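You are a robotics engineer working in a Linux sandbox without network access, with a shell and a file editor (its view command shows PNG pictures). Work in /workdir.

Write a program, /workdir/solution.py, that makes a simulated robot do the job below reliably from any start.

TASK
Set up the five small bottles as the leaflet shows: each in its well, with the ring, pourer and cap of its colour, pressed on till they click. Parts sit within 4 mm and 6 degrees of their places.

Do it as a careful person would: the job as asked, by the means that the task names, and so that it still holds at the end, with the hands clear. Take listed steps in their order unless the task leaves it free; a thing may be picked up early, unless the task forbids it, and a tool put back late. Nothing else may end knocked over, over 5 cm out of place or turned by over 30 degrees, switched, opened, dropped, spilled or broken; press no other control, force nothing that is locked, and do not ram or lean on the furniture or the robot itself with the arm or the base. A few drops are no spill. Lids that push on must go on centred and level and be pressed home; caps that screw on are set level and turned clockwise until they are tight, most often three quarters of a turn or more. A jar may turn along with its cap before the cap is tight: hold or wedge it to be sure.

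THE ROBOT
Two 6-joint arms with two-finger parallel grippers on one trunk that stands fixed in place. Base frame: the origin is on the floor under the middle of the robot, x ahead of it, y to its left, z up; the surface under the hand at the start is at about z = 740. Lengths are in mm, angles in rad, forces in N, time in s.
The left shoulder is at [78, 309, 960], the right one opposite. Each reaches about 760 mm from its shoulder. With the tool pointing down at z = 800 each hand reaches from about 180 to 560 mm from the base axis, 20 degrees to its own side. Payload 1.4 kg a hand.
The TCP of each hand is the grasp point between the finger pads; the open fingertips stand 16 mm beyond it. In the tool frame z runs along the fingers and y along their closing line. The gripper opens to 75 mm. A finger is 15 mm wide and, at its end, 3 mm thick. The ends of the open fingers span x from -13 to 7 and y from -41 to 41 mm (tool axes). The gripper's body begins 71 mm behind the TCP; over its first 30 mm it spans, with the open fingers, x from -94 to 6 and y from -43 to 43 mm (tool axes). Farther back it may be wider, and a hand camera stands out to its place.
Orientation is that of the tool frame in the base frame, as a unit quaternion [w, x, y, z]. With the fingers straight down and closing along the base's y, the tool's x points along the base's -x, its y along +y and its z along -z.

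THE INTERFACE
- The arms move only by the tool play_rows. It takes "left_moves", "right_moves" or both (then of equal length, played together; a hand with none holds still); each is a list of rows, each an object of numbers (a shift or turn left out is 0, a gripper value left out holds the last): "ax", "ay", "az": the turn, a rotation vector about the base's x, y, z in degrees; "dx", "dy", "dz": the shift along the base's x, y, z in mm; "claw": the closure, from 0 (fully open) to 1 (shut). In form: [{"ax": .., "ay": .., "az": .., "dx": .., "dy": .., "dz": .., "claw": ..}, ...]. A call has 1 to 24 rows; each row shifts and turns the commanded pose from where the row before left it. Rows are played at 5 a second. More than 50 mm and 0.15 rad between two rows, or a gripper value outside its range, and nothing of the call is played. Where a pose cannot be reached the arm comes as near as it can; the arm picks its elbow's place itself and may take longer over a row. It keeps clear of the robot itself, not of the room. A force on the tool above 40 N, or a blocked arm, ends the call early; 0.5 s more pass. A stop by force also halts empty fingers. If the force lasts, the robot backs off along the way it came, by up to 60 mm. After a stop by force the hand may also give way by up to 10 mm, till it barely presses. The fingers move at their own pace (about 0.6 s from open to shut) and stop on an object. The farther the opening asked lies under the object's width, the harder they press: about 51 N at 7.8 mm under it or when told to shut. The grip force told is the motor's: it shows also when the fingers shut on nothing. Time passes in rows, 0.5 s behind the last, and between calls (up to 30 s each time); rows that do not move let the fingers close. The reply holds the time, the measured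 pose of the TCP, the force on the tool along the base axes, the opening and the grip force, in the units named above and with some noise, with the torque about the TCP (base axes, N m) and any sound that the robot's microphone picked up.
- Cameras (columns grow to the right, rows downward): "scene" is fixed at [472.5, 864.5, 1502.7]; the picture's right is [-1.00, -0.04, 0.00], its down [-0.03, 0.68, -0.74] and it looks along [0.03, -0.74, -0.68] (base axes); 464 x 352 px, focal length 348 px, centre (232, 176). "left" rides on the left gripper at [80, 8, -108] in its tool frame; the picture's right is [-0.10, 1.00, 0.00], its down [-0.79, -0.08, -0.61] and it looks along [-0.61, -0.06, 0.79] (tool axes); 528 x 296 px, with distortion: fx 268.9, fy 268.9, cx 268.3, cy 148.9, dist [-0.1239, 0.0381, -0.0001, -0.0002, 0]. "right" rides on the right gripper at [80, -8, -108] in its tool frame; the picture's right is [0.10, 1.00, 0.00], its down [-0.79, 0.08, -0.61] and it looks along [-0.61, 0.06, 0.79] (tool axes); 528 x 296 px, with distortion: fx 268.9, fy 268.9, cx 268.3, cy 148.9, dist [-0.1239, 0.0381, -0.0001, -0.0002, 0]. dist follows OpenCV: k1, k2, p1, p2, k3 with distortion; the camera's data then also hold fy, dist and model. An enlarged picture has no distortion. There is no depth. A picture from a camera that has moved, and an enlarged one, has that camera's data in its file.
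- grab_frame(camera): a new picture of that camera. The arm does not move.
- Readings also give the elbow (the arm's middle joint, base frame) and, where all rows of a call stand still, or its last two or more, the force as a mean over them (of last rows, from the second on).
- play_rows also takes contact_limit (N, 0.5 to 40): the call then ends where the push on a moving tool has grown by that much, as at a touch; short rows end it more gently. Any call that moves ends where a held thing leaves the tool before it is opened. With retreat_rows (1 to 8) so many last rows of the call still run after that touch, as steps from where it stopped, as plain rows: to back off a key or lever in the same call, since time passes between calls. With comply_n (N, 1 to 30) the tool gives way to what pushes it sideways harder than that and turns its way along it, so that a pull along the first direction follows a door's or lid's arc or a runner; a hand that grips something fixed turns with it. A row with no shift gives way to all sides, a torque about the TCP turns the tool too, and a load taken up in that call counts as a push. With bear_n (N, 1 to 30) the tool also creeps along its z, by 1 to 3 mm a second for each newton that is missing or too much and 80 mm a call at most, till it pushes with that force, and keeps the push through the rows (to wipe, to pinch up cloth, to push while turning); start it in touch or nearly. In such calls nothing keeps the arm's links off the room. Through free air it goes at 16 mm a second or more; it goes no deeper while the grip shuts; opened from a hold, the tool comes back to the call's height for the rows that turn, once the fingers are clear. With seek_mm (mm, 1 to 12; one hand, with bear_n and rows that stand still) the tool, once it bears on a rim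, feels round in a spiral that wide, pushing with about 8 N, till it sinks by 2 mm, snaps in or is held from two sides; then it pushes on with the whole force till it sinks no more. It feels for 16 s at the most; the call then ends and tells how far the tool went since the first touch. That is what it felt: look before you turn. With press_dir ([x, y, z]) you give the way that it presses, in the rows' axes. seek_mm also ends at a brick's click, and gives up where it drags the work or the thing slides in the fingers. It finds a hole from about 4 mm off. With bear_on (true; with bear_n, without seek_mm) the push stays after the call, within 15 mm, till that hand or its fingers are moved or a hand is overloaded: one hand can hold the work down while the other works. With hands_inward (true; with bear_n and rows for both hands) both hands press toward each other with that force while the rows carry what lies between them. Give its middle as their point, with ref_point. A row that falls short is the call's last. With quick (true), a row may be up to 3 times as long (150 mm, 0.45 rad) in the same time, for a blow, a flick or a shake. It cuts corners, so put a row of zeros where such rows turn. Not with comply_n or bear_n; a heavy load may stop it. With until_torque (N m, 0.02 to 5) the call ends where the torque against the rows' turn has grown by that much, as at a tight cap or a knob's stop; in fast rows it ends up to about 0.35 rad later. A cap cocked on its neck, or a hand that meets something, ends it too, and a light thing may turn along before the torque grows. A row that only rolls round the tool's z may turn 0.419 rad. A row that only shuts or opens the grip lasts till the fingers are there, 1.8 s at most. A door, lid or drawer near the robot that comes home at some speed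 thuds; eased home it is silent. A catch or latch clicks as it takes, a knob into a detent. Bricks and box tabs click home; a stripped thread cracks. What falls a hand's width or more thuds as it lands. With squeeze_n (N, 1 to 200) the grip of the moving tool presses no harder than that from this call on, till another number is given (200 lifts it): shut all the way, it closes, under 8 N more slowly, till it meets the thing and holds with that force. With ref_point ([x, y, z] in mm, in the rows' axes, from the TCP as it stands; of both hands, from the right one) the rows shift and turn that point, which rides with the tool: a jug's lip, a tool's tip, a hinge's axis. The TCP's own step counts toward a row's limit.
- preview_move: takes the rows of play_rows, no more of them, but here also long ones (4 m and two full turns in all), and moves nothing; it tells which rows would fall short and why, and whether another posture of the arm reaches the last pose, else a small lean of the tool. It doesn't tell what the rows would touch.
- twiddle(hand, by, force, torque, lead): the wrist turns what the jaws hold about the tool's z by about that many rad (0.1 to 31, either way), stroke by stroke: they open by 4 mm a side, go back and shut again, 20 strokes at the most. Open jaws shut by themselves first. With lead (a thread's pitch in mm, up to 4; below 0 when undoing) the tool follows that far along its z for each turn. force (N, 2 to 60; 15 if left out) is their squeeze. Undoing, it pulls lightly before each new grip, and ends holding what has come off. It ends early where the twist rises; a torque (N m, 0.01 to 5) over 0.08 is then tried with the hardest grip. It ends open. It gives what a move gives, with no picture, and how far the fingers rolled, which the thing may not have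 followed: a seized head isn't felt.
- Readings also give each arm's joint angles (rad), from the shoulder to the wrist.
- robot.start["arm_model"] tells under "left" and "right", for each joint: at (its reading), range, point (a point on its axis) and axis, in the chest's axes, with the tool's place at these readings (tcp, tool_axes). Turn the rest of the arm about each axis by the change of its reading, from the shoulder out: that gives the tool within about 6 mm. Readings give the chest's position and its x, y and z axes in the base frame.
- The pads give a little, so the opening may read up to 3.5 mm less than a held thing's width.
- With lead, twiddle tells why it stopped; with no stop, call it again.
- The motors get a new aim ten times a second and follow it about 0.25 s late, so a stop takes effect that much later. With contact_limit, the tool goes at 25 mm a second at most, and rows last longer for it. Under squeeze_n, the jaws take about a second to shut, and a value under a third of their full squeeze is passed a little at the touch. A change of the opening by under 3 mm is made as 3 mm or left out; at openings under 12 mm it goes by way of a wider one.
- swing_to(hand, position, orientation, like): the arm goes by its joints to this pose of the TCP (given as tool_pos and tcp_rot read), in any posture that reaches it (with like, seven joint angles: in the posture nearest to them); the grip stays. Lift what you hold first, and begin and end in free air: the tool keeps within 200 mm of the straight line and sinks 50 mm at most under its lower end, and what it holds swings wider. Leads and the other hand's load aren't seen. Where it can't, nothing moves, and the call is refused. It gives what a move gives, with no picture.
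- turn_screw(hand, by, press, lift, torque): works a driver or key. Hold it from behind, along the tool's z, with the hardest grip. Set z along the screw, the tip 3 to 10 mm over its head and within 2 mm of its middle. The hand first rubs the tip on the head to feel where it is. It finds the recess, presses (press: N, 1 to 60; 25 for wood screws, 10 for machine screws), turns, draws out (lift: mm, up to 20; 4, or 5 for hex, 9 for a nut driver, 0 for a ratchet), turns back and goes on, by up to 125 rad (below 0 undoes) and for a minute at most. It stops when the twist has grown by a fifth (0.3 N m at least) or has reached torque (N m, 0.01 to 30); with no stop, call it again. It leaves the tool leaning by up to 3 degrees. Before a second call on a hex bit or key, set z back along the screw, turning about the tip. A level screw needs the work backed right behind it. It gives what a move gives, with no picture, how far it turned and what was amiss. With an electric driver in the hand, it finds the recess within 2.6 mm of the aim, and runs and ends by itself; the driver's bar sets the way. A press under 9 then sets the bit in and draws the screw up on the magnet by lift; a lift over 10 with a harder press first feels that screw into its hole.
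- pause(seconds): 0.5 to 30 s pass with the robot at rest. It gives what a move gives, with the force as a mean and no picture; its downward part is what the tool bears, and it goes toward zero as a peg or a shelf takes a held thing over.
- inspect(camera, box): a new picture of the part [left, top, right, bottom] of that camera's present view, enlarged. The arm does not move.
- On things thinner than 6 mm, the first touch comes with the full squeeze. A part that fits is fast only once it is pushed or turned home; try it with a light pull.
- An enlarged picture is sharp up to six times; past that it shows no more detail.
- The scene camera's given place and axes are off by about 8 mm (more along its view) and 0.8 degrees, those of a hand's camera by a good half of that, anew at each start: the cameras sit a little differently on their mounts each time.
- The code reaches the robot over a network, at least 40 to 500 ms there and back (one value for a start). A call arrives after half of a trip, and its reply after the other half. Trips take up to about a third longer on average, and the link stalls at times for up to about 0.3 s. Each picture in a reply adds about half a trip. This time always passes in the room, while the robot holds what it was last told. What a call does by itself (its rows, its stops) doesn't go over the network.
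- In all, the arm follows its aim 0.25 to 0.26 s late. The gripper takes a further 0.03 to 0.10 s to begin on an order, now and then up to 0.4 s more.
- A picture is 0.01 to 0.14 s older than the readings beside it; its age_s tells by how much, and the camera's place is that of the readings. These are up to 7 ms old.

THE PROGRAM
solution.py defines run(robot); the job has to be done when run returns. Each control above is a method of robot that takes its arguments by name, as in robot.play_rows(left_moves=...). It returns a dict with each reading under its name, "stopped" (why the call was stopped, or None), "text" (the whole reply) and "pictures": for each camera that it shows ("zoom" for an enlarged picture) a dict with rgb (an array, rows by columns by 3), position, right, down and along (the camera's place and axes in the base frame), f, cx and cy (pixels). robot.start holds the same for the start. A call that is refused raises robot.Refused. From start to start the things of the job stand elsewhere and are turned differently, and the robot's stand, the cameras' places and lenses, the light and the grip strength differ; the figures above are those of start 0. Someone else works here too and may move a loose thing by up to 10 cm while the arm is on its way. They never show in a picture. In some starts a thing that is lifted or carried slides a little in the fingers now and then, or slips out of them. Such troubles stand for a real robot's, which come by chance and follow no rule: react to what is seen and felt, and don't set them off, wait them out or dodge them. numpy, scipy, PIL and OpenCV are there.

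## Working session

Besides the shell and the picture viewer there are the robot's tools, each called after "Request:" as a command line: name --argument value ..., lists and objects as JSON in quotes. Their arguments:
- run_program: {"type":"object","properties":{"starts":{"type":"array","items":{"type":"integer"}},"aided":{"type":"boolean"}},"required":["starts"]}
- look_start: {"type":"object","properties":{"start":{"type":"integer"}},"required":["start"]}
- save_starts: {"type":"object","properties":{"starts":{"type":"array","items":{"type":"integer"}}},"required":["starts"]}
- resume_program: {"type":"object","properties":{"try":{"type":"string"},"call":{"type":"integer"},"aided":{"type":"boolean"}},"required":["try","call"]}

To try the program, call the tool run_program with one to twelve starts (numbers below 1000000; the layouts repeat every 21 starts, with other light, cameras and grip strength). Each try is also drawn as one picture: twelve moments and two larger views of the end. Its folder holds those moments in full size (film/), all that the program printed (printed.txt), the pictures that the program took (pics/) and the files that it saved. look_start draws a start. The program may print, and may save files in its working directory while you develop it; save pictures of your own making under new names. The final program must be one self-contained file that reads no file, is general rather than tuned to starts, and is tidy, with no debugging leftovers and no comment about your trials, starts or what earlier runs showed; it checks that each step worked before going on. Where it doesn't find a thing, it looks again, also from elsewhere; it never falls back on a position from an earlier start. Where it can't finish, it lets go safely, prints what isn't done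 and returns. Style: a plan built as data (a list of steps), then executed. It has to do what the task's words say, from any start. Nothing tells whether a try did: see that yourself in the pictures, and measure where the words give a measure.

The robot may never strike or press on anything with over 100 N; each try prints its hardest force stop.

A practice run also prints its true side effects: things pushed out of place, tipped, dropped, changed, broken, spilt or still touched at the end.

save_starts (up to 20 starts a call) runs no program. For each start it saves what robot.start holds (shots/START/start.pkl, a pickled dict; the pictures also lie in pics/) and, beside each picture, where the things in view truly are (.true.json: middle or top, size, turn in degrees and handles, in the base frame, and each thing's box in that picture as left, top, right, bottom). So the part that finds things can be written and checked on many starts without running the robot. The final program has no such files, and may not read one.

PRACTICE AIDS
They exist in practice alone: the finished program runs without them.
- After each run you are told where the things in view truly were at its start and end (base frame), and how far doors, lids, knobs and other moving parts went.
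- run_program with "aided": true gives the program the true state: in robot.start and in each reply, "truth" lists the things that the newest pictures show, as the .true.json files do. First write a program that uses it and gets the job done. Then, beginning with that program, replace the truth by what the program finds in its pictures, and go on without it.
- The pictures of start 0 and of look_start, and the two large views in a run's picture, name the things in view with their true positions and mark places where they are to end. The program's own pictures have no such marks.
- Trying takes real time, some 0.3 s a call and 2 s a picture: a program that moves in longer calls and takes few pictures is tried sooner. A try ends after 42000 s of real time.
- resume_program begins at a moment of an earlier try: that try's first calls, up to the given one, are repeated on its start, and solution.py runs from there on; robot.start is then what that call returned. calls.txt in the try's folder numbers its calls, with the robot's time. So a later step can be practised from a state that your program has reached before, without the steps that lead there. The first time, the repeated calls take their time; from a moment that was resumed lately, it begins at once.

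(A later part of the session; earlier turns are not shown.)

```bash
cd /workdir && cat src/c_vision.py
```

```text
# ---------------------------------------------------------------- pictures and shapes

# The order of the wells on the leaflet and on the rack's strip, from left to right.
COLOURS = ('orange', 'red', 'purple', 'green', 'blue')
# How clearly a pixel has a colour (above 0 maybe, above 1 surely), from log(red / green) and log(blue / green).
TINTS = {
    'orange': lambda u, v, light: np.where(light > 175, np.minimum((u - 0.36) / 0.3, (-v - 0.1 - 0.28 * u) / 0.4),
                                           np.minimum((u - 0.54) / 0.15, (-v - 0.2 - 0.28 * u) / 0.3)),
    'red': lambda u, v, light: np.minimum((u - 0.34 + 0.9 * np.minimum(v + 0.05, 0)) / 0.45,
                                          np.minimum(v + 0.22 + 0.28 * u, 0.14 - v) / 0.1),
    'purple': lambda u, v, light: np.minimum((v - 0.16) / 0.25, (u - 0.06) / 0.15),
    'green': lambda u, v, light: np.minimum((-u - 0.14) / 0.3, (0.2 * u - v - 0.1) / 0.1),
    'blue': lambda u, v, light: np.minimum((v - 0.1) / 0.25, (0.03 - u) / 0.15),
    'warm': lambda u, v, light: np.minimum((u - 0.32) / 0.2, (0.14 - v) / 0.1),
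}
DARKEST = {'orange': 48, 'red': 36, 'purple': 12, 'green': 12, 'blue': 12, 'warm': 6}
WARM = ('orange', 'red')        # In the shade, these cannot be told from each other or from the rack.
TABLE_RGB = np.array([205.0, 193.0, 163.0])
SURE, LIKELY = 0.8, 0.66        # scores of recognise()
FLOORS = (TABLE, WELL_FLOOR, RACK_TOP, BLOCK_TOP)


@dataclass(frozen=True)
class Shape:
    """A turned part. Heights run along its axis, from the face on which it sits when fitted."""
    coloured: np.ndarray    # convex pieces of its coloured outline, three (height, radius) circles each
    middle: float           # the height of the middle of that outline
    solid: tuple            # (from, to, radius) cylinders that make up all of it
    rests: tuple            # (height of its origin, rise of its axis) for the ways in which it can rest


SHAPES = {
    'bottle': Shape(np.array([[(26, 25.1), (60, 25.1), (100, 25.1)]]), 63,
                    ((0, 112, 25.2), (112, 126, 20), (126, 154, 12)), ((0, 90), (25, 0))),
    'ring': Shape(np.array([[(0, 18.7), (15.4, 18.7), (16, 18.1)]]), 8,
                  ((0, 16, 18.7),), ((0, 90), (18.7, 0))),
    'pourer': Shape(np.array([[(-20, 6.1), (-16, 6.5), (2, 6.5)], [(0, 15.3), (2, 15.3), (4, 15.3)],
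                              [(2, 10.8), (8, 10.8), (16, 10.8)]]
                             + [[(z - 1.4, 6.5), (z, 8.2), (z + 1.4, 6.5)] for z in (-14.5, -10.55, -6.6, -2.65)]), 0,
                    ((-20, 0, 8.2), (0, 4, 15.3), (4, 16, 10.8), (16, 41, 4.8)),
                    ((15.8, -18), (13.9, 25), (20, 90))),
    'cap': Shape(np.array([[(0, 9.3), (3, 9.3), (4, 8.4)], [(0, 8.45), (29, 8.0), (31, 5.0)]]), 15,
                 ((0, 31, 9.0),), ((9.3, -2), (0, 90), (31, -90))),
}


def tint_of(rgb):
    red, green, blue = np.moveaxis(np.log(rgb + 5), -1, 0)
    return red - green, blue - green, rgb[..., 0]


def camera_frame(picture):
    u, _, v = np.linalg.svd(np.array([picture['right'], picture['down'], picture['along']], float).T)
    return pose(u @ v, picture['position'])


class Lens:
    def __init__(self, picture):
        self.f, self.centre = picture['f'], np.array([picture['cx'], picture['cy']]) - 0.5
        self.bend = (0.0, 0.0) if picture.get('dist') is None else picture['dist'][:2]
        self.size = np.array(picture['rgb'].shape[1::-1])

    def stretch(self, xy):
        square = (xy * xy).sum(-1, keepdims=True)
        return 1 + self.bend[0] * square + self.bend[1] * square ** 2

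    def rays(self, pixels):
        """Where the pixels' rays meet the plane at depth 1."""
        xy = seen = (np.asarray(pixels, float) - self.centre) / self.f
        for _ in range(8):
            xy = seen / self.stretch(xy)
        return xy

    def pixels(self, camera, points):
        local = (np.asarray(points, float) - camera[:3, 3]) @ camera[:3, :3]
        xy = np.where(local[..., 2:] > 1, np.clip(local[..., :2] / np.maximum(local[..., 2:], 1), -3, 3), 3)
        return xy * self.stretch(xy) * self.f + self.centre

    def shows(self, pixels, border=0):
        return np.all((pixels >= border) & (pixels <= self.size - 1 - border), axis=-1)


class Viewpoint:
    """The readings at which a picture was taken; its place follows the arm's latest calibration."""

    def __init__(self, arm, picture):
        self.arm, self.q, self.torque = arm, arm.q.copy(), arm.load_torque(arm.q)
        self.mount = inverse(chain(arm.side, arm.reading)[0]) @ camera_frame(picture)

    def camera(self, build=None):
        build = build or self.arm.build
        return build.tool(self.q, self.torque) @ build.mount_error @ self.mount


def filled(mask, share):
    """A mask without its holes, and without inlets whose radius is under this share of its size."""
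    radius = share * np.sqrt(np.count_nonzero(mask)) + 0.5
    grown = cv2.distanceTransform(1 - mask, cv2.DIST_L2, cv2.DIST_MASK_PRECISE) <= radius
    closed = mask | (cv2.distanceTransform(grown.astype(np.uint8), cv2.DIST_L2, cv2.DIST_MASK_PRECISE) > radius)
    return cv2.drawContours(closed, cv2.findContours(closed, cv2.RETR_EXTERNAL, cv2.CHAIN_APPROX_SIMPLE)[0], -1, 1, -1)


class Picture:
    """A new picture of a hand's camera, whole or enlarged."""

    def __init__(self, arm, box=None):
        if box is None:
            data = arm.robot.grab_frame(camera=arm.name)['pictures'][arm.name]
        else:
            data = arm.robot.inspect(camera=arm.name, box=[int(v) for v in box])['pictures']['zoom']
        self.arm, self.lens, self.viewpoint = arm, Lens(data), Viewpoint(arm, data)
        self.raw = np.asarray(data['rgb'])
        self.develop()

    def develop(self):
        """Takes over the arm's latest calibration."""
        self.camera = self.viewpoint.camera()
        self.forget()

    def forget(self):
        for name in ('image', 'tint'):
            self.__dict__.pop(name, None)

    @cached_property
    def image(self):
        return cv2.GaussianBlur(self.raw * self.arm.gains, (0, 0), 0.7)

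    @cached_property
    def tint(self):
        return tint_of(self.image)

    def pixels(self, points):
        return self.lens.pixels(self.camera, points)

    def directions(self, pixels):
        xy = self.lens.rays(pixels)
        return np.concatenate([xy, np.ones_like(xy[..., :1])], -1) @ self.camera[:3, :3].T

    def at_height(self, pixels, height):
        """Where the pixels' rays meet a level plane."""
        rays = self.directions(pixels)
        return self.camera[:3, 3] + rays * (height - self.camera[2, 3]) / np.minimum(rays[..., 2:], -1e-3)

    def sample(self, pixels, layer=None):
        pixels = pixels.astype(np.float32)
        return cv2.remap(self.image if layer is None else layer, pixels[..., 0], pixels[..., 1], cv2.INTER_LINEAR,
                         borderMode=cv2.BORDER_REPLICATE)

    def blobs(self, colour, least=12, faintest=0.0):
        """Masks of the patches of one colour, with their holes and the inlets of print and gloss filled."""
        strength = np.minimum(TINTS[colour](*self.tint), (self.image.max(2) - DARKEST[colour]) / 12)
        count, labels, stats, _ = cv2.connectedComponentsWithStats((strength > faintest).astype(np.uint8))
        areas, cores = stats[:, cv2.CC_STAT_AREA], np.bincount(labels[strength > 1], minlength=count)
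        masks, taken = [], np.zeros(labels.shape, np.uint8)
        for label in sorted(np.flatnonzero((areas >= least) & (cores >= np.maximum(3, 0.1 * areas))), key=lambda k: -areas[k]):
            mask = (labels == label).astype(np.uint8)
            if label == 0 or taken[mask > 0].mean() > 0.5:
                continue
            masks.append(filled(mask, 0.075))
            taken |= masks[-1]
        return masks

    def outline(self, mask, count=140):
        """Rays through a mask's edge, to a fraction of a pixel, and the colour just outside each."""
        points, normals = [], []
        for contour in cv2.findContours(mask, cv2.RETR_EXTERNAL, cv2.CHAIN_APPROX_NONE)[0]:
            line = ndimage.gaussian_filter1d(contour[:, 0].astype(float), 1.5, axis=0, mode='wrap')
            along = np.roll(line, -2, 0) - np.roll(line, 2, 0)
            points.append(line)
            normals.append(along[:, ::-1] * (-1, 1) / (np.linalg.norm(along, axis=1, keepdims=True) + 1e-9))
        points, normals = np.vstack(points + [np.zeros((0, 2))]), np.vstack(normals + [np.zeros((0, 2))])
        keep = np.flatnonzero(self.lens.shows(points, 4))
        if len(keep) < 8:
            return np.zeros((0, 2)), np.zeros((0, 3))
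        keep = keep[np.unique(np.linspace(0, len(keep) - 1, count).astype(int))]
        points, normals, steps = points[keep], normals[keep], np.arange(-4, 4.01, 0.5)
        for _ in range(3):
            colours = self.sample(points[:, None] + normals[:, None] * steps[:, None])
            change = ((colours[:, 2:] - colours[:, :-2]) ** 2).sum(2) * np.exp(-(steps[1:-1] / 3) ** 2)
            change = np.maximum(change - 0.5 * change.max(1, keepdims=True), 0) + 1e-9
            points = points + normals * (change @ steps[1:-1] / change.sum(1))[:, None]
        return self.lens.rays(points), colours[:, -1]


def balance(picture):
    """Sets a camera's gains so that the table top, the commonest bright surface, has its own colour."""
    pixels = picture.raw[:picture.raw.shape[0] // 2].reshape(-1, 3).astype(float)
    value = pixels.max(1)
    bright = pixels[(value >= np.percentile(value, 65)) & (pixels.min(1) > 0.56 * value)]
    if len(bright) > 2000:
        picture.arm.gains = (TABLE_RGB / np.median(bright, axis=0)).astype(np.float32)
        picture.develop()


FAN = np.linspace(0, 2 * np.pi, 72, endpoint=False)


def tangents(pieces, origins, axes):
    """Lines that touch the outline of each convex piece, for several poses in the camera's frame."""
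    centres = origins[:, None, None] + pieces[..., :1] * axes[:, None, None]
    discs = (np.eye(3) - axes[:, :, None] * axes[:, None])[:, None, None] * pieces[..., 1, None, None] ** 2
    conics = discs - centres[..., None] * centres[..., None, :]
    conics = conics / conics[..., 2:, 2:]
    middle = conics[..., :2, 2]
    spread = middle[..., None] * middle[..., None, :] - conics[..., :2, :2]

    def support(angles):
        c, s = np.cos(angles)[:, :, None], np.sin(angles)[:, :, None]
        square = spread[..., 0, :1] * c * c + 2 * spread[..., 0, 1:] * c * s + spread[..., 1, 1:] * s * s
        return middle[..., :1] * c + middle[..., 1:] * s + np.sqrt(np.maximum(square, 0))

    angles = np.broadcast_to(FAN, centres.shape[:2] + FAN.shape)
    reach = support(angles)
    lead = reach[:, :, :-1] - reach[:, :, 1:]
    after = np.roll(lead, -1, 3)
    crossing = FAN + FAN[1] * np.clip(lead / (lead - after + 1e-15), 0, 1)
    flanks = np.concatenate([np.take_along_axis(crossing, flip.argmax(3)[..., None], 3)[..., 0]
                             for flip in ((lead < 0) & (after >= 0), (lead >= 0) & (after < 0))], 2)
    angles = np.concatenate([angles, flanks], 2)
    return np.stack([np.cos(angles), np.sin(angles), -np.concatenate([reach.max(2), support(flanks).max(2)], 2)], 3)


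def outside(kind, camera, origins, axes, rays, nearby=False):
    """How far outside a part's coloured outline each ray passes (at depth 1), for each pose.

    With nearby, all poses are taken to be next to the first, which is much faster."""
    origins, axes = (np.atleast_2d(origins) - camera[:3, 3]) @ camera[:3, :3], np.atleast_2d(axes) @ camera[:3, :3]
    rays, pieces = np.c_[rays, np.ones(len(rays))], SHAPES[kind].coloured

    def distance(some):
        lines = tangents(some, origins, axes)
        if not nearby:
            return (lines @ rays.T).max(2).min(1)
        first = lines[0] @ rays.T
        piece = first.max(1).argmin(0)
        return (lines[:, piece, first.argmax(1)[piece, np.arange(len(rays))]] * rays).sum(2)

    result = distance(pieces)
    if kind == 'bottle':        # A label is a band: the end that faces the camera is open.
        eye = -origins[0] @ axes[0]
        for end, faces in ((pieces[:, :1], eye < pieces[0, 0, 0]), (pieces[:, 2:], eye > pieces[0, 2, 0])):
            if faces:
                result = np.maximum(result, -distance(np.repeat(end, 3, axis=1)))
    return result


@dataclass
class Fit:
    kind: str
    origin: np.ndarray
    axis: np.ndarray
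    misfit: float = 1.0         # 0 if all outline points lie on the model, 1 if none do
    covered: float = 0.0        # mm of outline that agree with the model
    spread: np.ndarray = None   # covariance of the middle
    rest: tuple = None          # the height of its origin and the rise of its axis, where it is known to rest

    @property
    def middle(self):
        return self.origin + SHAPES[self.kind].middle * self.axis

    @property
    def convincing(self):
        return self.misfit < 0.5 and self.covered > {'bottle': 42, 'cap': 20}.get(self.kind, 32)

    @property
    def merit(self):
        return self.covered * (1 - self.misfit)

    def moved(self, frame):
        return replace(self, origin=apply(frame, self.origin), axis=frame[:3, :3] @ self.axis)

    def rested(self, middle):
        """This part exactly as it must rest, with its middle over the given place."""
        height, rise = self.rest
        axis = level(heading(self.axis)) * np.cos(rise) + UP * np.sin(rise)
        return replace(self, origin=np.r_[(middle - SHAPES[self.kind].middle * axis)[:2], height], axis=axis)


def fit_outline(picture, rays, guess, shift, swing, rise, coarse=3.0, across=None, pivot=None):
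    """Fits a part's pose to outline rays. The guess is trusted to within shift (mm along the base axes, at the
    pivot's height), swing (rad, about the vertical or towards 'across') and rise (rad, at right angles to that)."""
    height, camera = SHAPES[guess.kind].middle if pivot is None else pivot, picture.camera
    anchor = guess.origin + height * guess.axis
    depth = (guess.middle - camera[:3, 3]) @ camera[:3, 2]
    if across is None:
        across = np.cross(UP, guess.axis) if abs(guess.axis[2]) < 0.9 else camera[:3, 0]
    second = unit(np.cross(guess.axis, across))
    tilts = np.array([np.cross(second, guess.axis), second])
    prior = np.diag(1 / np.r_[np.broadcast_to(shift, 3), swing, rise] ** 2)
    probes = np.vstack([np.zeros(5), np.diag([0.01, 0.01, 0.01, 5e-4, 5e-4])])
    fine = max(0.1, 0.45 * depth / picture.lens.f)
    state = np.zeros(5)
    for scale in np.geomspace(max(coarse, fine), fine, 4):
        for _ in range(4):
            states = state + probes
            axes = guess.axis + states[:, 3:] @ tilts
            axes /= np.linalg.norm(axes, axis=1, keepdims=True)
            gaps = outside(guess.kind, camera, anchor + states[:, :3] - height * axes, axes, rays, True) * depth
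            slopes = (gaps[1:] - gaps[0]).T / probes[1:].sum(1)
            weights = min(1, 30 / len(rays)) / (1 + (gaps[0] / (2 * scale)) ** 2) ** 2 / scale ** 2
            information = slopes.T @ (slopes * weights[:, None]) + prior
            step = np.linalg.solve(information, slopes.T @ (weights * gaps[0]) + prior @ state)
            state -= step
            if np.abs(slopes @ step).max() < 0.15 * scale:
                break
    axis = unit(guess.axis + state[3:] @ tilts)
    origin = anchor + state[:3] - height * axis
    gaps = outside(guess.kind, camera, origin, axis, rays)[0] * depth
    agree = np.abs(gaps) < 3 * fine + 0.2
    spacing = np.median(np.linalg.norm(np.diff(rays, axis=0), axis=1)) * depth
    return Fit(guess.kind, origin, axis, float(np.mean(gaps ** 2 / (gaps ** 2 + (2 * fine + 0.2) ** 2))),
               agree.sum() * spacing, np.linalg.inv(information)[:3, :3])


def overlap(picture, fit, mask):
    """The share that a mask and a part's outline have in common, as far as the picture goes."""
    left, top, width, height = cv2.boundingRect(mask)
    pixels = np.stack(np.meshgrid(np.linspace(left - 0.6 * width, left + 1.6 * width, 48),
                                  np.linspace(top - 0.6 * height, top + 1.6 * height, 48)), 2).reshape(-1, 2)
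    pixels = pixels[picture.lens.shows(pixels)].round().astype(int)
    model = outside(fit.kind, picture.camera, fit.origin, fit.axis, picture.lens.rays(pixels))[0] < 0
    seen = mask[pixels[:, 1], pixels[:, 0]] > 0
    return (model & seen).sum() / max((model | seen).sum(), 1)


def neck_first(picture, fit):
    """Turns a lying bottle the right way round, by the edges of its glass; the label is the same both ways."""
    glass = np.array([(height, sign * radius) for sign in (1, -1)
                      for height, radius in ((3, 25), (8, 25), (133, 12), (139, 12), (145, 12), (151, 12))])
    side = unit(np.cross(fit.axis, fit.middle - picture.camera[:3, 3]))

    def contrast(way):
        points = (way.origin + glass[:, :1] * way.axis)[:, None] + (glass[:, 1:] + np.linspace(-3, 3, 13))[..., None] * side
        pixels = picture.pixels(points)
        grey = picture.sample(pixels).mean(2)
        seen = picture.lens.shows(pixels).all(1) & (grey.max(1) > 80)
        return np.where(seen, np.minimum(np.abs(np.diff(grey, 2)).sum(1), 30), 15).mean()

    return max(fit, replace(fit, origin=2 * fit.middle - fit.origin, axis=-fit.axis), key=contrast)


def recognise(picture, patch, floors, doubt, kinds=tuple(SHAPES)):
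    """The resting part that explains a patch best, as (score, fit).

    floors(place) tells at which heights parts can rest; doubt is how far off the picture's own height may be."""
    centre, eye = np.argwhere(patch).mean(0)[::-1], picture.camera[:3, 3]
    found, outlines = [], {}
    for kind in kinds:
        shape = SHAPES[kind]
        for (lift, rise), floor in itertools.product(shape.rests, FLOORS):
            in_hole = (kind, rise) == ('pourer', 90)
            if in_hole and floor != WELL_FLOOR:
                continue
            inlets = 0.16 if kind == 'bottle' else 0.25 if in_hole else 0       # left by the print, or by the spout
            if inlets not in outlines:
                mask = filled(patch, inlets) if inlets else patch
                outlines[inlets] = mask, picture.outline(mask)[0]
            (mask, rays), rise = outlines[inlets], rise * DEG
            middle = picture.at_height(centre, floor + lift + shape.middle * np.sin(rise))
            depth = (middle - eye) @ picture.camera[:3, 2]
            area = mask.sum() * (depth / picture.lens.f) ** 2 * depth / norm(middle - eye)
            least, most = {'bottle': (900, 5200), 'ring': (380, 1700), 'pourer': (380, 1400), 'cap': (170, 850)}[kind]
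            if len(rays) < 12 or not least < area < most or depth > 1000 or floor not in floors(middle):
                continue
            turns = [0.0] if abs(rise) > 1 else np.arange(16) * np.pi / 8
            axes = np.array([level(turn) * np.cos(rise) + UP * np.sin(rise) for turn in turns])
            costs = np.array([np.minimum(np.abs(outside(kind, picture.camera, middle - shape.middle * axis, axis, rays))
                                         * depth, 6).mean() for axis in axes])
            best = int(costs.argmin())
            if costs[best] > (5.2 if kind == 'bottle' else 3.2):
                continue
            dips = np.where(np.abs((np.arange(len(axes)) - best + 8) % 16 - 8) > 2, costs, np.inf)
            others = {'cap': [(best + 8) % 16], 'pourer': [int(dips.argmin())]}.get(kind, []) if len(axes) > 1 else []
            for axis in axes[[best] + others]:
                guess = Fit(kind, middle - shape.middle * axis, axis)
                fit = fit_outline(picture, rays, guess, (40, 40, doubt), 0.5 if len(axes) > 1 else doubt / 250,
                                  doubt / 250, 8.0 if kind == 'bottle' else 3.0)
                strain = ((fit.middle[2] - middle[2]) / (doubt + 0.015 * (eye[2] - middle[2]))) ** 2 \
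                    + ((np.arcsin(fit.axis[2]) - rise) / (0.05 + doubt / 200)) ** 2
                fit.rest = floor + lift, rise
                fit = neck_first(picture, fit) if (kind, rise) == ('bottle', 0) else fit
                found.append((overlap(picture, fit, mask) - 0.5 * fit.misfit - 0.01 * strain, fit))
    return max(found, key=lambda item: item[0], default=(0.0, None))


def zoom_box(lens, pixels, border=1.25, most=6):
    """The part of a camera's view, enlarged at most so many times, that holds these pixels."""
    low, high = pixels.min(0), pixels.max(0)
    share = np.clip(((high - low) * border + 10) / lens.size, 1 / most, 0.98).max()
    half = lens.size * share / 2
    centre = np.clip((low + high) / 2, half, lens.size - half)
    return np.r_[centre - half, centre + half].round()


def rim_points(fit):
    """Points round a part's coloured outline."""
    first = unit(np.cross(fit.axis, (0.31, 0.53, 0.79)))
    circle = np.outer(np.cos(FAN[::6]), first) + np.outer(np.sin(FAN[::6]), np.cross(fit.axis, first))
    circles = SHAPES[fit.kind].coloured.reshape(-1, 2)
    return (fit.origin + circles[:, :1, None] * fit.axis + circles[:, 1:, None] * circle).reshape(-1, 3)


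def close_up(arm, fits, border=1.5):
    pixels = arm.lens.pixels(arm.tool @ arm.camera_in_tool, np.vstack([rim_points(fit) for fit in fits]))
    return Picture(arm, zoom_box(arm.lens, np.clip(pixels, 0, arm.lens.size), border))


def refind(picture, colour, guess, shift, swing, rise, reach=6.0, beside=(), **options):
    """Fits a part that is within reach (mm) of where it is expected; it may be partly hidden.

    Outline that belongs to the parts beside it, or borders on the fingers or on another part, is left out."""
    depth, fits = (guess.middle - picture.camera[:3, 3]) @ picture.camera[:3, 2], []
    label = guess.kind == 'bottle'      # Its back shows faintly through the glass, and no finger covers it.
    for tint, faintest in [(colour, 0)] + ([(colour, 0.95)] if label else [('warm', 0)] * (colour in WARM)):
        masks = picture.blobs(tint, 25, faintest)
        if not masks or depth < 40:
            continue
        rays, behind = picture.outline(np.max(masks, axis=0), 700)
        own = np.all([TINTS[other](*tint_of(behind)) < 1 for other in COLOURS if other != colour], axis=0)
        own &= (behind.max(1) > 62) | label
        for other in beside if len(rays) else ():
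            if (other.middle - picture.camera[:3, 3]) @ picture.camera[:3, 2] > 70:
                own &= outside(other.kind, picture.camera, other.origin, other.axis, rays)[0] * depth > 1.0
        rays, last, fit = rays[own], guess, None
        for _ in range(3 if len(rays) >= 15 else 0):
            near = rays[np.abs(outside(last.kind, picture.camera, last.origin, last.axis, rays)[0]) * depth < reach]
            if len(near) < 15:
                break
            fit = fit_outline(picture, near[::1 + len(near) // 250], last, shift, swing, rise, reach / 2, **options)
            if norm(fit.middle - last.middle) < 0.4 * reach:
                break
            last = fit
        fits += [fit] * bool(fit)
    return max(fits, key=lambda fit: fit.merit, default=None)


# ---------------------------------------------------------------- self-calibration

FINGERTIPS = np.array([(6.2, -38.9, 16), (6.2, 38.9, 16)])


def fingertip_picture(arm):
    return Picture(arm, zoom_box(arm.lens, arm.lens.pixels(arm.mount, FINGERTIPS), 1.2))


def locate_camera(arm, pictures):
    """Finds where a camera sits from the open fingertips, which are all that stays dark in its pictures."""
    lens, mount = pictures[0].lens, arm.mount
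    dark = np.max([picture.raw.max(2) for picture in pictures], axis=0) < 105
    labels = ndimage.label(cv2.morphologyEx(dark.astype(np.uint8), cv2.MORPH_OPEN, np.ones((3, 3))))[0]
    columns, crosses, wanted = np.flatnonzero(labels[-1]), [], []
    for tip in FINGERTIPS if len(columns) else ():
        column = lens.pixels(mount, tip)[0]
        pixels = np.argwhere(labels == labels[-1, columns[np.abs(columns - column).argmin()]])[:, ::-1]
        pixels = pixels[np.abs(pixels[:, 0] - column) < 0.1 * lens.f]
        if len(pixels) < 200:
            return
        rays = np.c_[lens.rays(pixels), np.ones(len(pixels))] @ mount[:3, :3].T
        _, y, z = (mount[:3, 3] + rays * (tip[0] - mount[0, 3]) / rays[:, :1]).T
        end = np.sort(z)[-6]
        crosses.append(np.cross(np.eye(3), unit((tip[0], y[np.abs(z - end + 1.9) < 1.1].mean(), end) - mount[:3, 3])))
        wanted.append(crosses[-1] @ (tip - mount[:3, 3]))
    if crosses:
        shift = np.linalg.lstsq(np.vstack(crosses), np.concatenate(wanted), rcond=None)[0]
        if norm(shift) < 25:
            arm.usual[Build.MOUNT][:3] = shift
            arm.build = Build(arm.side, arm.usual)


@dataclass
class Sighting:
    colour: str
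    viewpoint: Viewpoint
    local: Fit              # in the camera's frame
    score: float

    @property
    def key(self):
        return self.local.kind, self.colour

    @property
    def fit(self):
        return self.local.moved(self.viewpoint.camera())


def calibrate(arms, sightings, rounds=3):
    """Fits both arms' Build so that the sightings of each part agree; gives where the parts are."""
    size = len(Build.USUAL)
    marks = list(dict.fromkeys(s.key for s in sightings))
    views = list(dict.fromkeys(s.viewpoint for s in sightings))
    numbers = np.array([(arm.build.numbers - arm.usual) / Build.SPREAD for arm in arms])
    columns = 2 * size + 3 * len(marks)
    prior = np.zeros((2 * size + 6, columns))
    prior[:2 * size, :2 * size] = np.eye(2 * size)
    prior[2 * size:, Build.BASE], prior[2 * size:, size:][:, Build.BASE] = np.eye(6), -np.eye(6)
    for _ in range(rounds):
        cameras = {}
        for index, arm in enumerate(arms):
            builds = [Build(arm.side, arm.usual + (numbers[index] + probe) * Build.SPREAD)
                      for probe in np.vstack([np.zeros(size), 1e-3 * np.eye(size)])]
            cameras.update({view: np.array([view.camera(build) for build in builds]) for view in views if view.arm is arm})
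        slopes, gaps = np.zeros((len(sightings), 4, columns)), np.zeros((len(sightings), 4))
        for row, sighting in enumerate(sightings):
            frames, first = cameras[sighting.viewpoint], arms.index(sighting.viewpoint.arm) * size
            points = frames[:, :3, :3] @ sighting.local.middle + frames[:, :3, 3]
            ray, mark = unit(points[0] - frames[0, :3, 3]), 2 * size + 3 * marks.index(sighting.key)
            side = unit(np.cross(ray, frames[0, :3, 1]))
            trust = np.array([side / 0.9, np.cross(ray, side) / 0.7, ray / (1 + 0.015 * norm(sighting.local.middle))])
            slopes[row, :3, first:first + size] = trust @ (points[1:] - points[0]).T / 1e-3
            slopes[row, :3, mark:mark + 3], slopes[row, 3, mark + 2] = -trust, 1.0
            gaps[row] = np.r_[trust @ points[0], -sighting.local.rested(points[0]).middle[2]]
        start = np.r_[numbers.ravel(), np.zeros(3 * len(marks))]
        weights = np.ones(len(sightings))
        for scale in (30, 15, 8, 5, 3, 3, 3, 3):
            system = np.vstack([(slopes * weights[:, None, None]).reshape(-1, columns), prior])
            wanted = -np.r_[(gaps * weights[:, None]).ravel(), prior @ start]
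            change = np.linalg.solve(system.T @ system + 1e-9 * np.eye(columns), system.T @ wanted)
            misses = np.linalg.norm(gaps + slopes @ change, axis=1)
            weights = 1 / np.sqrt(1 + (misses / scale) ** 4)
        numbers += change[:2 * size].reshape(2, size)
    for arm, own in zip(arms, numbers):
        arm.build = Build(arm.side, arm.usual + own * Build.SPREAD)
    return dict(zip(marks, change[2 * size:].reshape(-1, 3)))
```

```bash
cd /workdir && cat src/d_scene.py
```

```text
# ---------------------------------------------------------------- what is on the table

# Postures from which one arm sees all that it can reach, high above the bottles; from the inside out.
SURVEY = np.array([(49, 25, 59, 72, 112, 8), (37, 4, 97, 72, 77, 83), (23, 32, 66, 76, 96, -14),
                   (16, -3, 102, 72, 100, 31), (5, 9, 81, 80, 98, -16), (4, 4, 98, 72, 96, -35),
                   (-3, 6, 94, 49, 92, 3), (-9, 8, 98, 71, 77, 40), (-28, -2, 123, 1, 84, 67),
                   (-30, 21, 75, 79, 92, -47), (-32, 16, 79, 77, 85, 0), (-52, 24, 68, 77, 100, -85)]) * DEG


def enlargements(whole, colours):
    """Yields (colour, picture, mask) for the coloured patches of a picture, the small ones enlarged."""
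    tile, small = whole.lens.size / 3, []
    for colour in colours:
        for mask in whole.blobs(colour):
            left, top, width, height = cv2.boundingRect(mask)
            box = np.array([(left, top), (left + width, top + height)])
            spot = whole.at_height(box.mean(0), TABLE + 10)
            reach = norm(spot - whole.camera[:3, 3])
            if not whole.lens.shows(box, 2).all() or reach > 950 or mask.sum() * (reach / whole.lens.f) ** 2 < 120:
                continue
            if np.any(box[1] - box[0] > 0.7 * tile):
                yield colour, whole, mask
            else:
                small.append((colour, box))
    while small:
        def inside(corner):
            return [item for item in small if np.all((item[1] >= corner + 1) & (item[1] <= corner + tile - 1))]

        corners = [np.clip((a[0, 0] - 5, b[0, 1] - 5), 0, whole.lens.size - tile).round() for _, a in small for _, b in small]
        group = max(map(inside, corners), key=len) or small[:1]
        small = [item for item in small if not any(item is member for member in group)]
        zoom = Picture(whole.arm, zoom_box(whole.lens, np.vstack([box for _, box in group]), 1.1, 4))
        for colour in {colour for colour, _ in group}:
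            for mask in zoom.blobs(colour, 100):
                pixel = whole.pixels(zoom.camera[:3, 3] + 300 * zoom.directions(np.argwhere(mask).mean(0)[::-1]))
                if any(own == colour and np.all((box[0] <= pixel) & (pixel <= box[1])) for own, box in group):
                    yield colour, zoom, mask


def plan_view(pictures, points, pale=False):
    """The median colour that the pictures show at a grid of points; black where none shows them.

    With pale, strong colours do not count."""
    views = []
    for arm in {picture.arm for picture in pictures}:
        own = [picture for picture in pictures if picture.arm is arm]
        clear = cv2.erode((np.max([picture.raw.max(2) for picture in own], axis=0) > 110).astype(np.uint8), np.ones((7, 7)))
        for picture in own:
            pixels, rays = picture.pixels(points), points - picture.camera[:3, 3]
            good = picture.lens.shows(pixels, 1) & (picture.sample(pixels, clear) > 0) \
                & (np.linalg.norm(rays, axis=2) < -2.6 * rays[..., 2])
            rgb = picture.sample(pixels)
            good &= rgb.min(2) >= 0.64 * pale * rgb.max(2)
            views.append(np.where(good[..., None], rgb, np.float32(np.inf)))
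    views = np.sort(views, axis=0)
    count = np.isfinite(views).sum(0)[None]
    middle = (np.take_along_axis(views, count // 2 % len(views), 0) + np.take_along_axis(views, (count - 1) // 2, 0))[0] / 2
    return np.where(count[0] > 0, middle, 0)


def grid(frame, xs, ys):
    x, y = np.meshgrid(xs, ys)
    return apply(frame, np.stack([x, y, 0 * x], 2))


def within(x, y, left, right, near, far):
    return (left < x) & (x < right) & (near < y) & (y < far)


def match_pattern(pictures, centre, reach, feature, pattern, size, turns=(0, 2 * np.pi), pale=False):
    """The level frame, within reach of a centre, in which a pattern of weights that is size mm across
    matches a feature of the plan view best. Gives (score, frame)."""
    step, found = 5.0, []
    span = np.arange(-(size // 10), size // 10 + 1) * step
    xs = np.arange(-reach - size / 2, reach + size / 2, step)
    seen = feature(plan_view(pictures, grid(pose(np.eye(3), centre), xs, xs), pale)).astype(np.float32)
    for turn in np.arange(*turns, 3 * DEG):
        weights = pattern(*np.moveaxis(grid(pose(rot_z(-turn), 0), span, span)[..., :2], 2, 0)).astype(np.float32)
        match = cv2.filter2D(seen, -1, weights / np.abs(weights).sum(), borderType=cv2.BORDER_CONSTANT)
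        match *= np.hypot(xs, xs[:, None]) < reach
        row, column = np.unravel_index(match.argmax(), match.shape)
        found.append((match[row, column], turn, xs[column], xs[row]))
    _, turn, x, y = max(found)
    frame = pose(rot_z(turn), centre + (x, y, 0))
    xs, ys = np.arange(-size / 2, size / 2), np.arange(-120.0, 120.0)
    seen = feature(plan_view(pictures, grid(frame, xs, ys), pale))
    x, y = np.meshgrid(xs, ys)
    weights = np.mean([pattern(x + shift, y + shift) for shift in np.arange(-0.4, 0.5, 0.2)], axis=0)
    x, y, weights = x[weights != 0], y[weights != 0], weights[weights != 0]

    def loss(change):
        c, s = np.cos(change[2] / 150), np.sin(change[2] / 150)
        where = [s * x + c * y + change[1] - ys[0], c * x - s * y + change[0] - xs[0]]
        return -ndimage.map_coordinates(seen, where, order=1) @ weights / np.abs(weights).sum()

    best = optimize.minimize(loss, np.zeros(3), method='Nelder-Mead',
                             options={'initial_simplex': np.vstack([np.zeros(3), 2 * np.eye(3)]), 'xatol': 0.05})
    return -best.fun, frame @ pose(rot_z(best.x[2] / 150), (*best.x[:2], 0))


def holes(x, y, pitch):
    """The distance from the nearest of five places in a row."""
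    return np.hypot(x - pitch * np.clip(np.round(x / pitch), -2, 2), y)


def find_rack(pictures):
    """Its frame lies in the middle well's mouth; x runs to the right as seen from the white strip."""
    def feature(rgb):
        return np.clip(rgb[..., 1] / 80 - 1.7, -1.5, 1) * (rgb[..., 1] > 0)

    def pattern(x, y):
        strip, rim = within(x, y, -180.3, 180.3, -61.1, -34.5), holes(x, y, WELL_PITCH) - 26.8
        edges = np.where(strip, 3.0 * ~within(x, y, -175.3, 175.3, -56.1, -39.5), -3.0 * within(x, y, -185.3, 185.3, -66.1, -29.5))
        body = np.where(within(x, y, -186, 186, -29, 34), -0.5, 0.5 * within(x, y, -186, 186, 40, 100))
        return edges + body + 4 * np.sign(rim) * (np.abs(rim) < 2.5)
    return match_pattern(pictures, np.array([480, 100, RACK_TOP]), 420, feature, pattern, 440)


def find_block(pictures):
    def feature(rgb):
        return np.where(rgb[..., 0] > 100, np.clip((rgb[..., 0] - rgb[..., 2]) / (rgb[..., 0] + 30) / 0.08 - 3.4, -1, 1), -1)

    def pattern(x, y):
        return np.where(within(x, y, -120, 120, -24, 24), 1.0 - 5 * (holes(x, y, 46) < 9), -1.0 * within(x, y, -132, 132, -36, 36))
    return match_pattern(pictures, np.array([450, 0, BLOCK_TOP]), 500, feature, pattern, 290)


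def find_leaflet(pictures, rack):
    """Its frame lies in the middle of its foot, with y to the back. It is greyer than the table."""
    def feature(rgb):
        grey, pale = np.log((rgb[..., 2] + 5) / (rgb[..., 0] + 5)), rgb.min(2) > 90
        return np.interp(grey - np.median(grey[pale]), (-0.1, 0.08, 0.17, 0.24), (-1, 1, 1, 0)) * pale

    def pattern(x, y):
        return np.where(within(x, y, -210, 210, 0, 70), 1.0, -1.0 * within(x, y, -250, 250, -52, 40))
    facing = heading(rack[:3, 0]) + np.array([-45, 45]) * DEG
    return match_pattern(pictures, np.r_[rack[:2, 3], TABLE], 300, feature, pattern, 540, facing, True)


def find_table(pictures):
    """Places on the table top, each as x, y and its distance from the table's edge."""
    points = grid(pose(np.eye(3), (0, 0, TABLE)), np.arange(100, 900, 5.0), np.arange(-800, 900, 5.0))
    tint = np.log((plan_view(pictures, points) + 5) / (TABLE_RGB + 5))
    bare = (tint.mean(2) > -0.4) & (np.ptp(tint, axis=2) < 0.16)
    labels = ndimage.label(ndimage.binary_opening(bare, iterations=2))[0]
    top = filled(np.pad(labels == np.bincount(labels[labels > 0], minlength=1).argmax(), 20).astype(np.uint8), 0.08)
    inside = 5 * cv2.distanceTransform(top, cv2.DIST_L2, 5)[20:-20, 20:-20]
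    return np.dstack([points[..., :2], inside])[::3, ::3][inside[::3, ::3] > 0]


class Scene:
    """What is known of the table: the furniture's frames, and each part's pose under its (kind, colour)."""

    def __init__(self, arms):
        self.arms, self.things, self.fitted = arms, {}, set()
        self.rack = self.block = self.leaflet = self.table = None
        self.failures, self.lost = Counter(), {}
        self.missed = defaultdict(list)     # the directions from which a part was looked for in vain

    def well(self, colour):
        return apply(self.rack, ((COLOURS.index(colour) - 2) * WELL_PITCH, 0, WELL_FLOOR - RACK_TOP))

    def place(self, key):
        """A part as it stands when it is fitted."""
        kind, colour = key
        below = self.things['bottle', colour].origin if ('bottle', colour) in self.fitted else self.well(colour)
        return Fit(kind, np.r_[below[:2], SEATS[kind].height], UP)

    def space(self, without=None):
        return Space(self, [fit for key, fit in {**self.lost, **self.things}.items() if key != without])

    def note(self, key, fit):
        self.things[key] = fit
        self.lost.pop(key, None)

    def lose(self, key, fit=None):
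        """A part that is not seen where it should be still counts as an obstacle there, until it is found."""
        self.lost[key] = self.things.pop(key, fit)
        self.fitted.discard(key)

    def outlook(self, key):
        """The room that there will be when a part's turn has come."""
        kinds = list(SHAPES)
        turn = kinds.index(key[0])
        return Space(self, [self.place(other) for other in itertools.product(kinds[:turn + 1], COLOURS) if other != key]
                     + [fit for (kind, _), fit in self.things.items() if kinds.index(kind) > turn])

    def inland(self, place):
        """How far a place is from the table's edge."""
        gaps = np.linalg.norm(self.table[:, :2] - place[:2], axis=1)
        return self.table[gaps.argmin(), 2] - max(gaps.min() - 10, 0)

    def floors(self, place):
        if self.rack is None:
            return [TABLE]
        x, y, _ = apply(inverse(self.rack), place)
        if within(x, y, -185, 185, -62, 32):
            return [WELL_FLOOR, RACK_TOP] if holes(x, y, WELL_PITCH) < 30 else [RACK_TOP]
        return [WELL_FLOOR, BLOCK_TOP] if within(*apply(inverse(self.block), place)[:2], -115, 115, -19, 19) else [TABLE]

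    def sweep(self, arm):
        """Pictures from all survey postures: the whole views, and the coloured patches with their pictures."""
        wholes, tips, patches = [], [], []
        for index, q in enumerate(SURVEY):
            arm.follow([q])
            arm.rest()
            wholes.append(Picture(arm))
            if index == 0:
                balance(wholes[0])
            patches += enlargements(wholes[-1], COLOURS)
            if index % 2 == 0:
                tips.append(fingertip_picture(arm))
            for picture in wholes + [patch[1] for patch in patches]:
                picture.forget()
        arm.follow([PARK])
        locate_camera(arm, tips)
        return wholes, patches

    def survey(self):
        """Looks over the whole table with both hands, which also calibrates them."""
        wholes, sightings, doubtful = [], [], []
        for arm in self.arms[1:]:
            arm.follow([PARK])
        for arm in self.arms:
            views, patches = self.sweep(arm)
            wholes += views
            for colour, picture, mask in patches:
                picture.develop()
                score, fit = recognise(picture, mask, self.floors, 12.0)
                if score > SURE:
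                    sightings.append(Sighting(colour, picture.viewpoint, fit.moved(inverse(picture.camera)), score))
                else:
                    doubtful.append((colour, picture, mask))
                picture.forget()
        if len(sightings) < 20:
            raise Trouble('too few parts were seen')
        for key, place in calibrate(self.arms, sightings).items():
            best = max((sighting for sighting in sightings if sighting.key == key), key=lambda sighting: sighting.score)
            self.things[key] = best.fit.rested(place if norm(place - best.fit.middle) < 8 else best.fit.middle)
        for picture in wholes:
            picture.develop()
        self.table, self.block, (score, self.rack) = find_table(wholes), find_block(wholes)[1], find_rack(wholes)
        self.leaflet = find_leaflet(wholes, self.rack)[1]
        if score < 0.25:
            raise Trouble('the rack was not seen')
        self.add_missing(doubtful)

    def claimed(self, key, fit):
        """Whether another known part of the same colour is where this one seems to be."""
        return any(colour == key[1] and kind != key[0] and norm(other.middle - fit.middle) < (40 if kind == 'bottle' else 15)
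                   for (kind, colour), other in self.things.items())

    def add_missing(self, patches):
        """Takes the best of the patches that may show a part whose place is not known."""
        found = []
        for colour, picture, mask in patches:
            if any((kind, colour) not in self.things for kind in SHAPES):
                picture.develop()
                found.append((*recognise(picture, mask, self.floors, 2.5), colour))
                picture.forget()
        for score, fit, colour in sorted(found, key=lambda item: -item[0]):
            if score > LIKELY and (fit.kind, colour) not in self.things and not self.claimed((fit.kind, colour), fit):
                self.note((fit.kind, colour), fit.rested(fit.middle))

    def beside(self, key):
        return [fit for (kind, colour), fit in self.things.items() if colour == key[1] and kind != key[0]]

    def measure(self, arm, key):
        """A close look at a loose part where it was last seen; None if it is not there."""
        (kind, colour), guess = key, self.things[key]
        picture = close_up(arm, [guess], 1.9 if kind != 'bottle' else 1.3 if guess.axis[2] > 0.9 else 2.4)
        found = [recognise(picture, mask, self.floors, 1.5, (kind,)) for mask in picture.blobs(colour, 150)]
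        score, fit = max((item for item in found if item[0] > LIKELY and not self.claimed(key, item[1])),
                         key=lambda item: item[0], default=(0.0, None))
        if score < SURE:
            swing = 0.01 if abs(guess.axis[2]) > 0.9 else 0.15
            partly = refind(picture, colour, fit or guess, (4, 4, 1.5), swing, 0.01, 6, self.beside(key))
            if partly and partly.convincing:
                fit = replace(partly, rest=(fit or guess).rest)
        if fit is None:
            self.missed[key].append(picture.camera[:3, 3] - guess.middle)
        return fit and fit.rested(fit.middle)

    def watch_bottles(self, arm):
        """Notes the loose bottles in view that are not where they were."""
        loose = [colour for colour in COLOURS if ('bottle', colour) not in self.fitted]
        picture = Picture(arm) if loose else None
        for colour in loose:
            for mask in picture.blobs(colour, 300):
                score, fit = recognise(picture, mask, self.floors, 2.5, ('bottle',))
                known = self.things.get(('bottle', colour))
                if score > SURE and (known is None or norm(known.middle - fit.middle) > 12):
                    self.note(('bottle', colour), fit.rested(fit.middle))
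```

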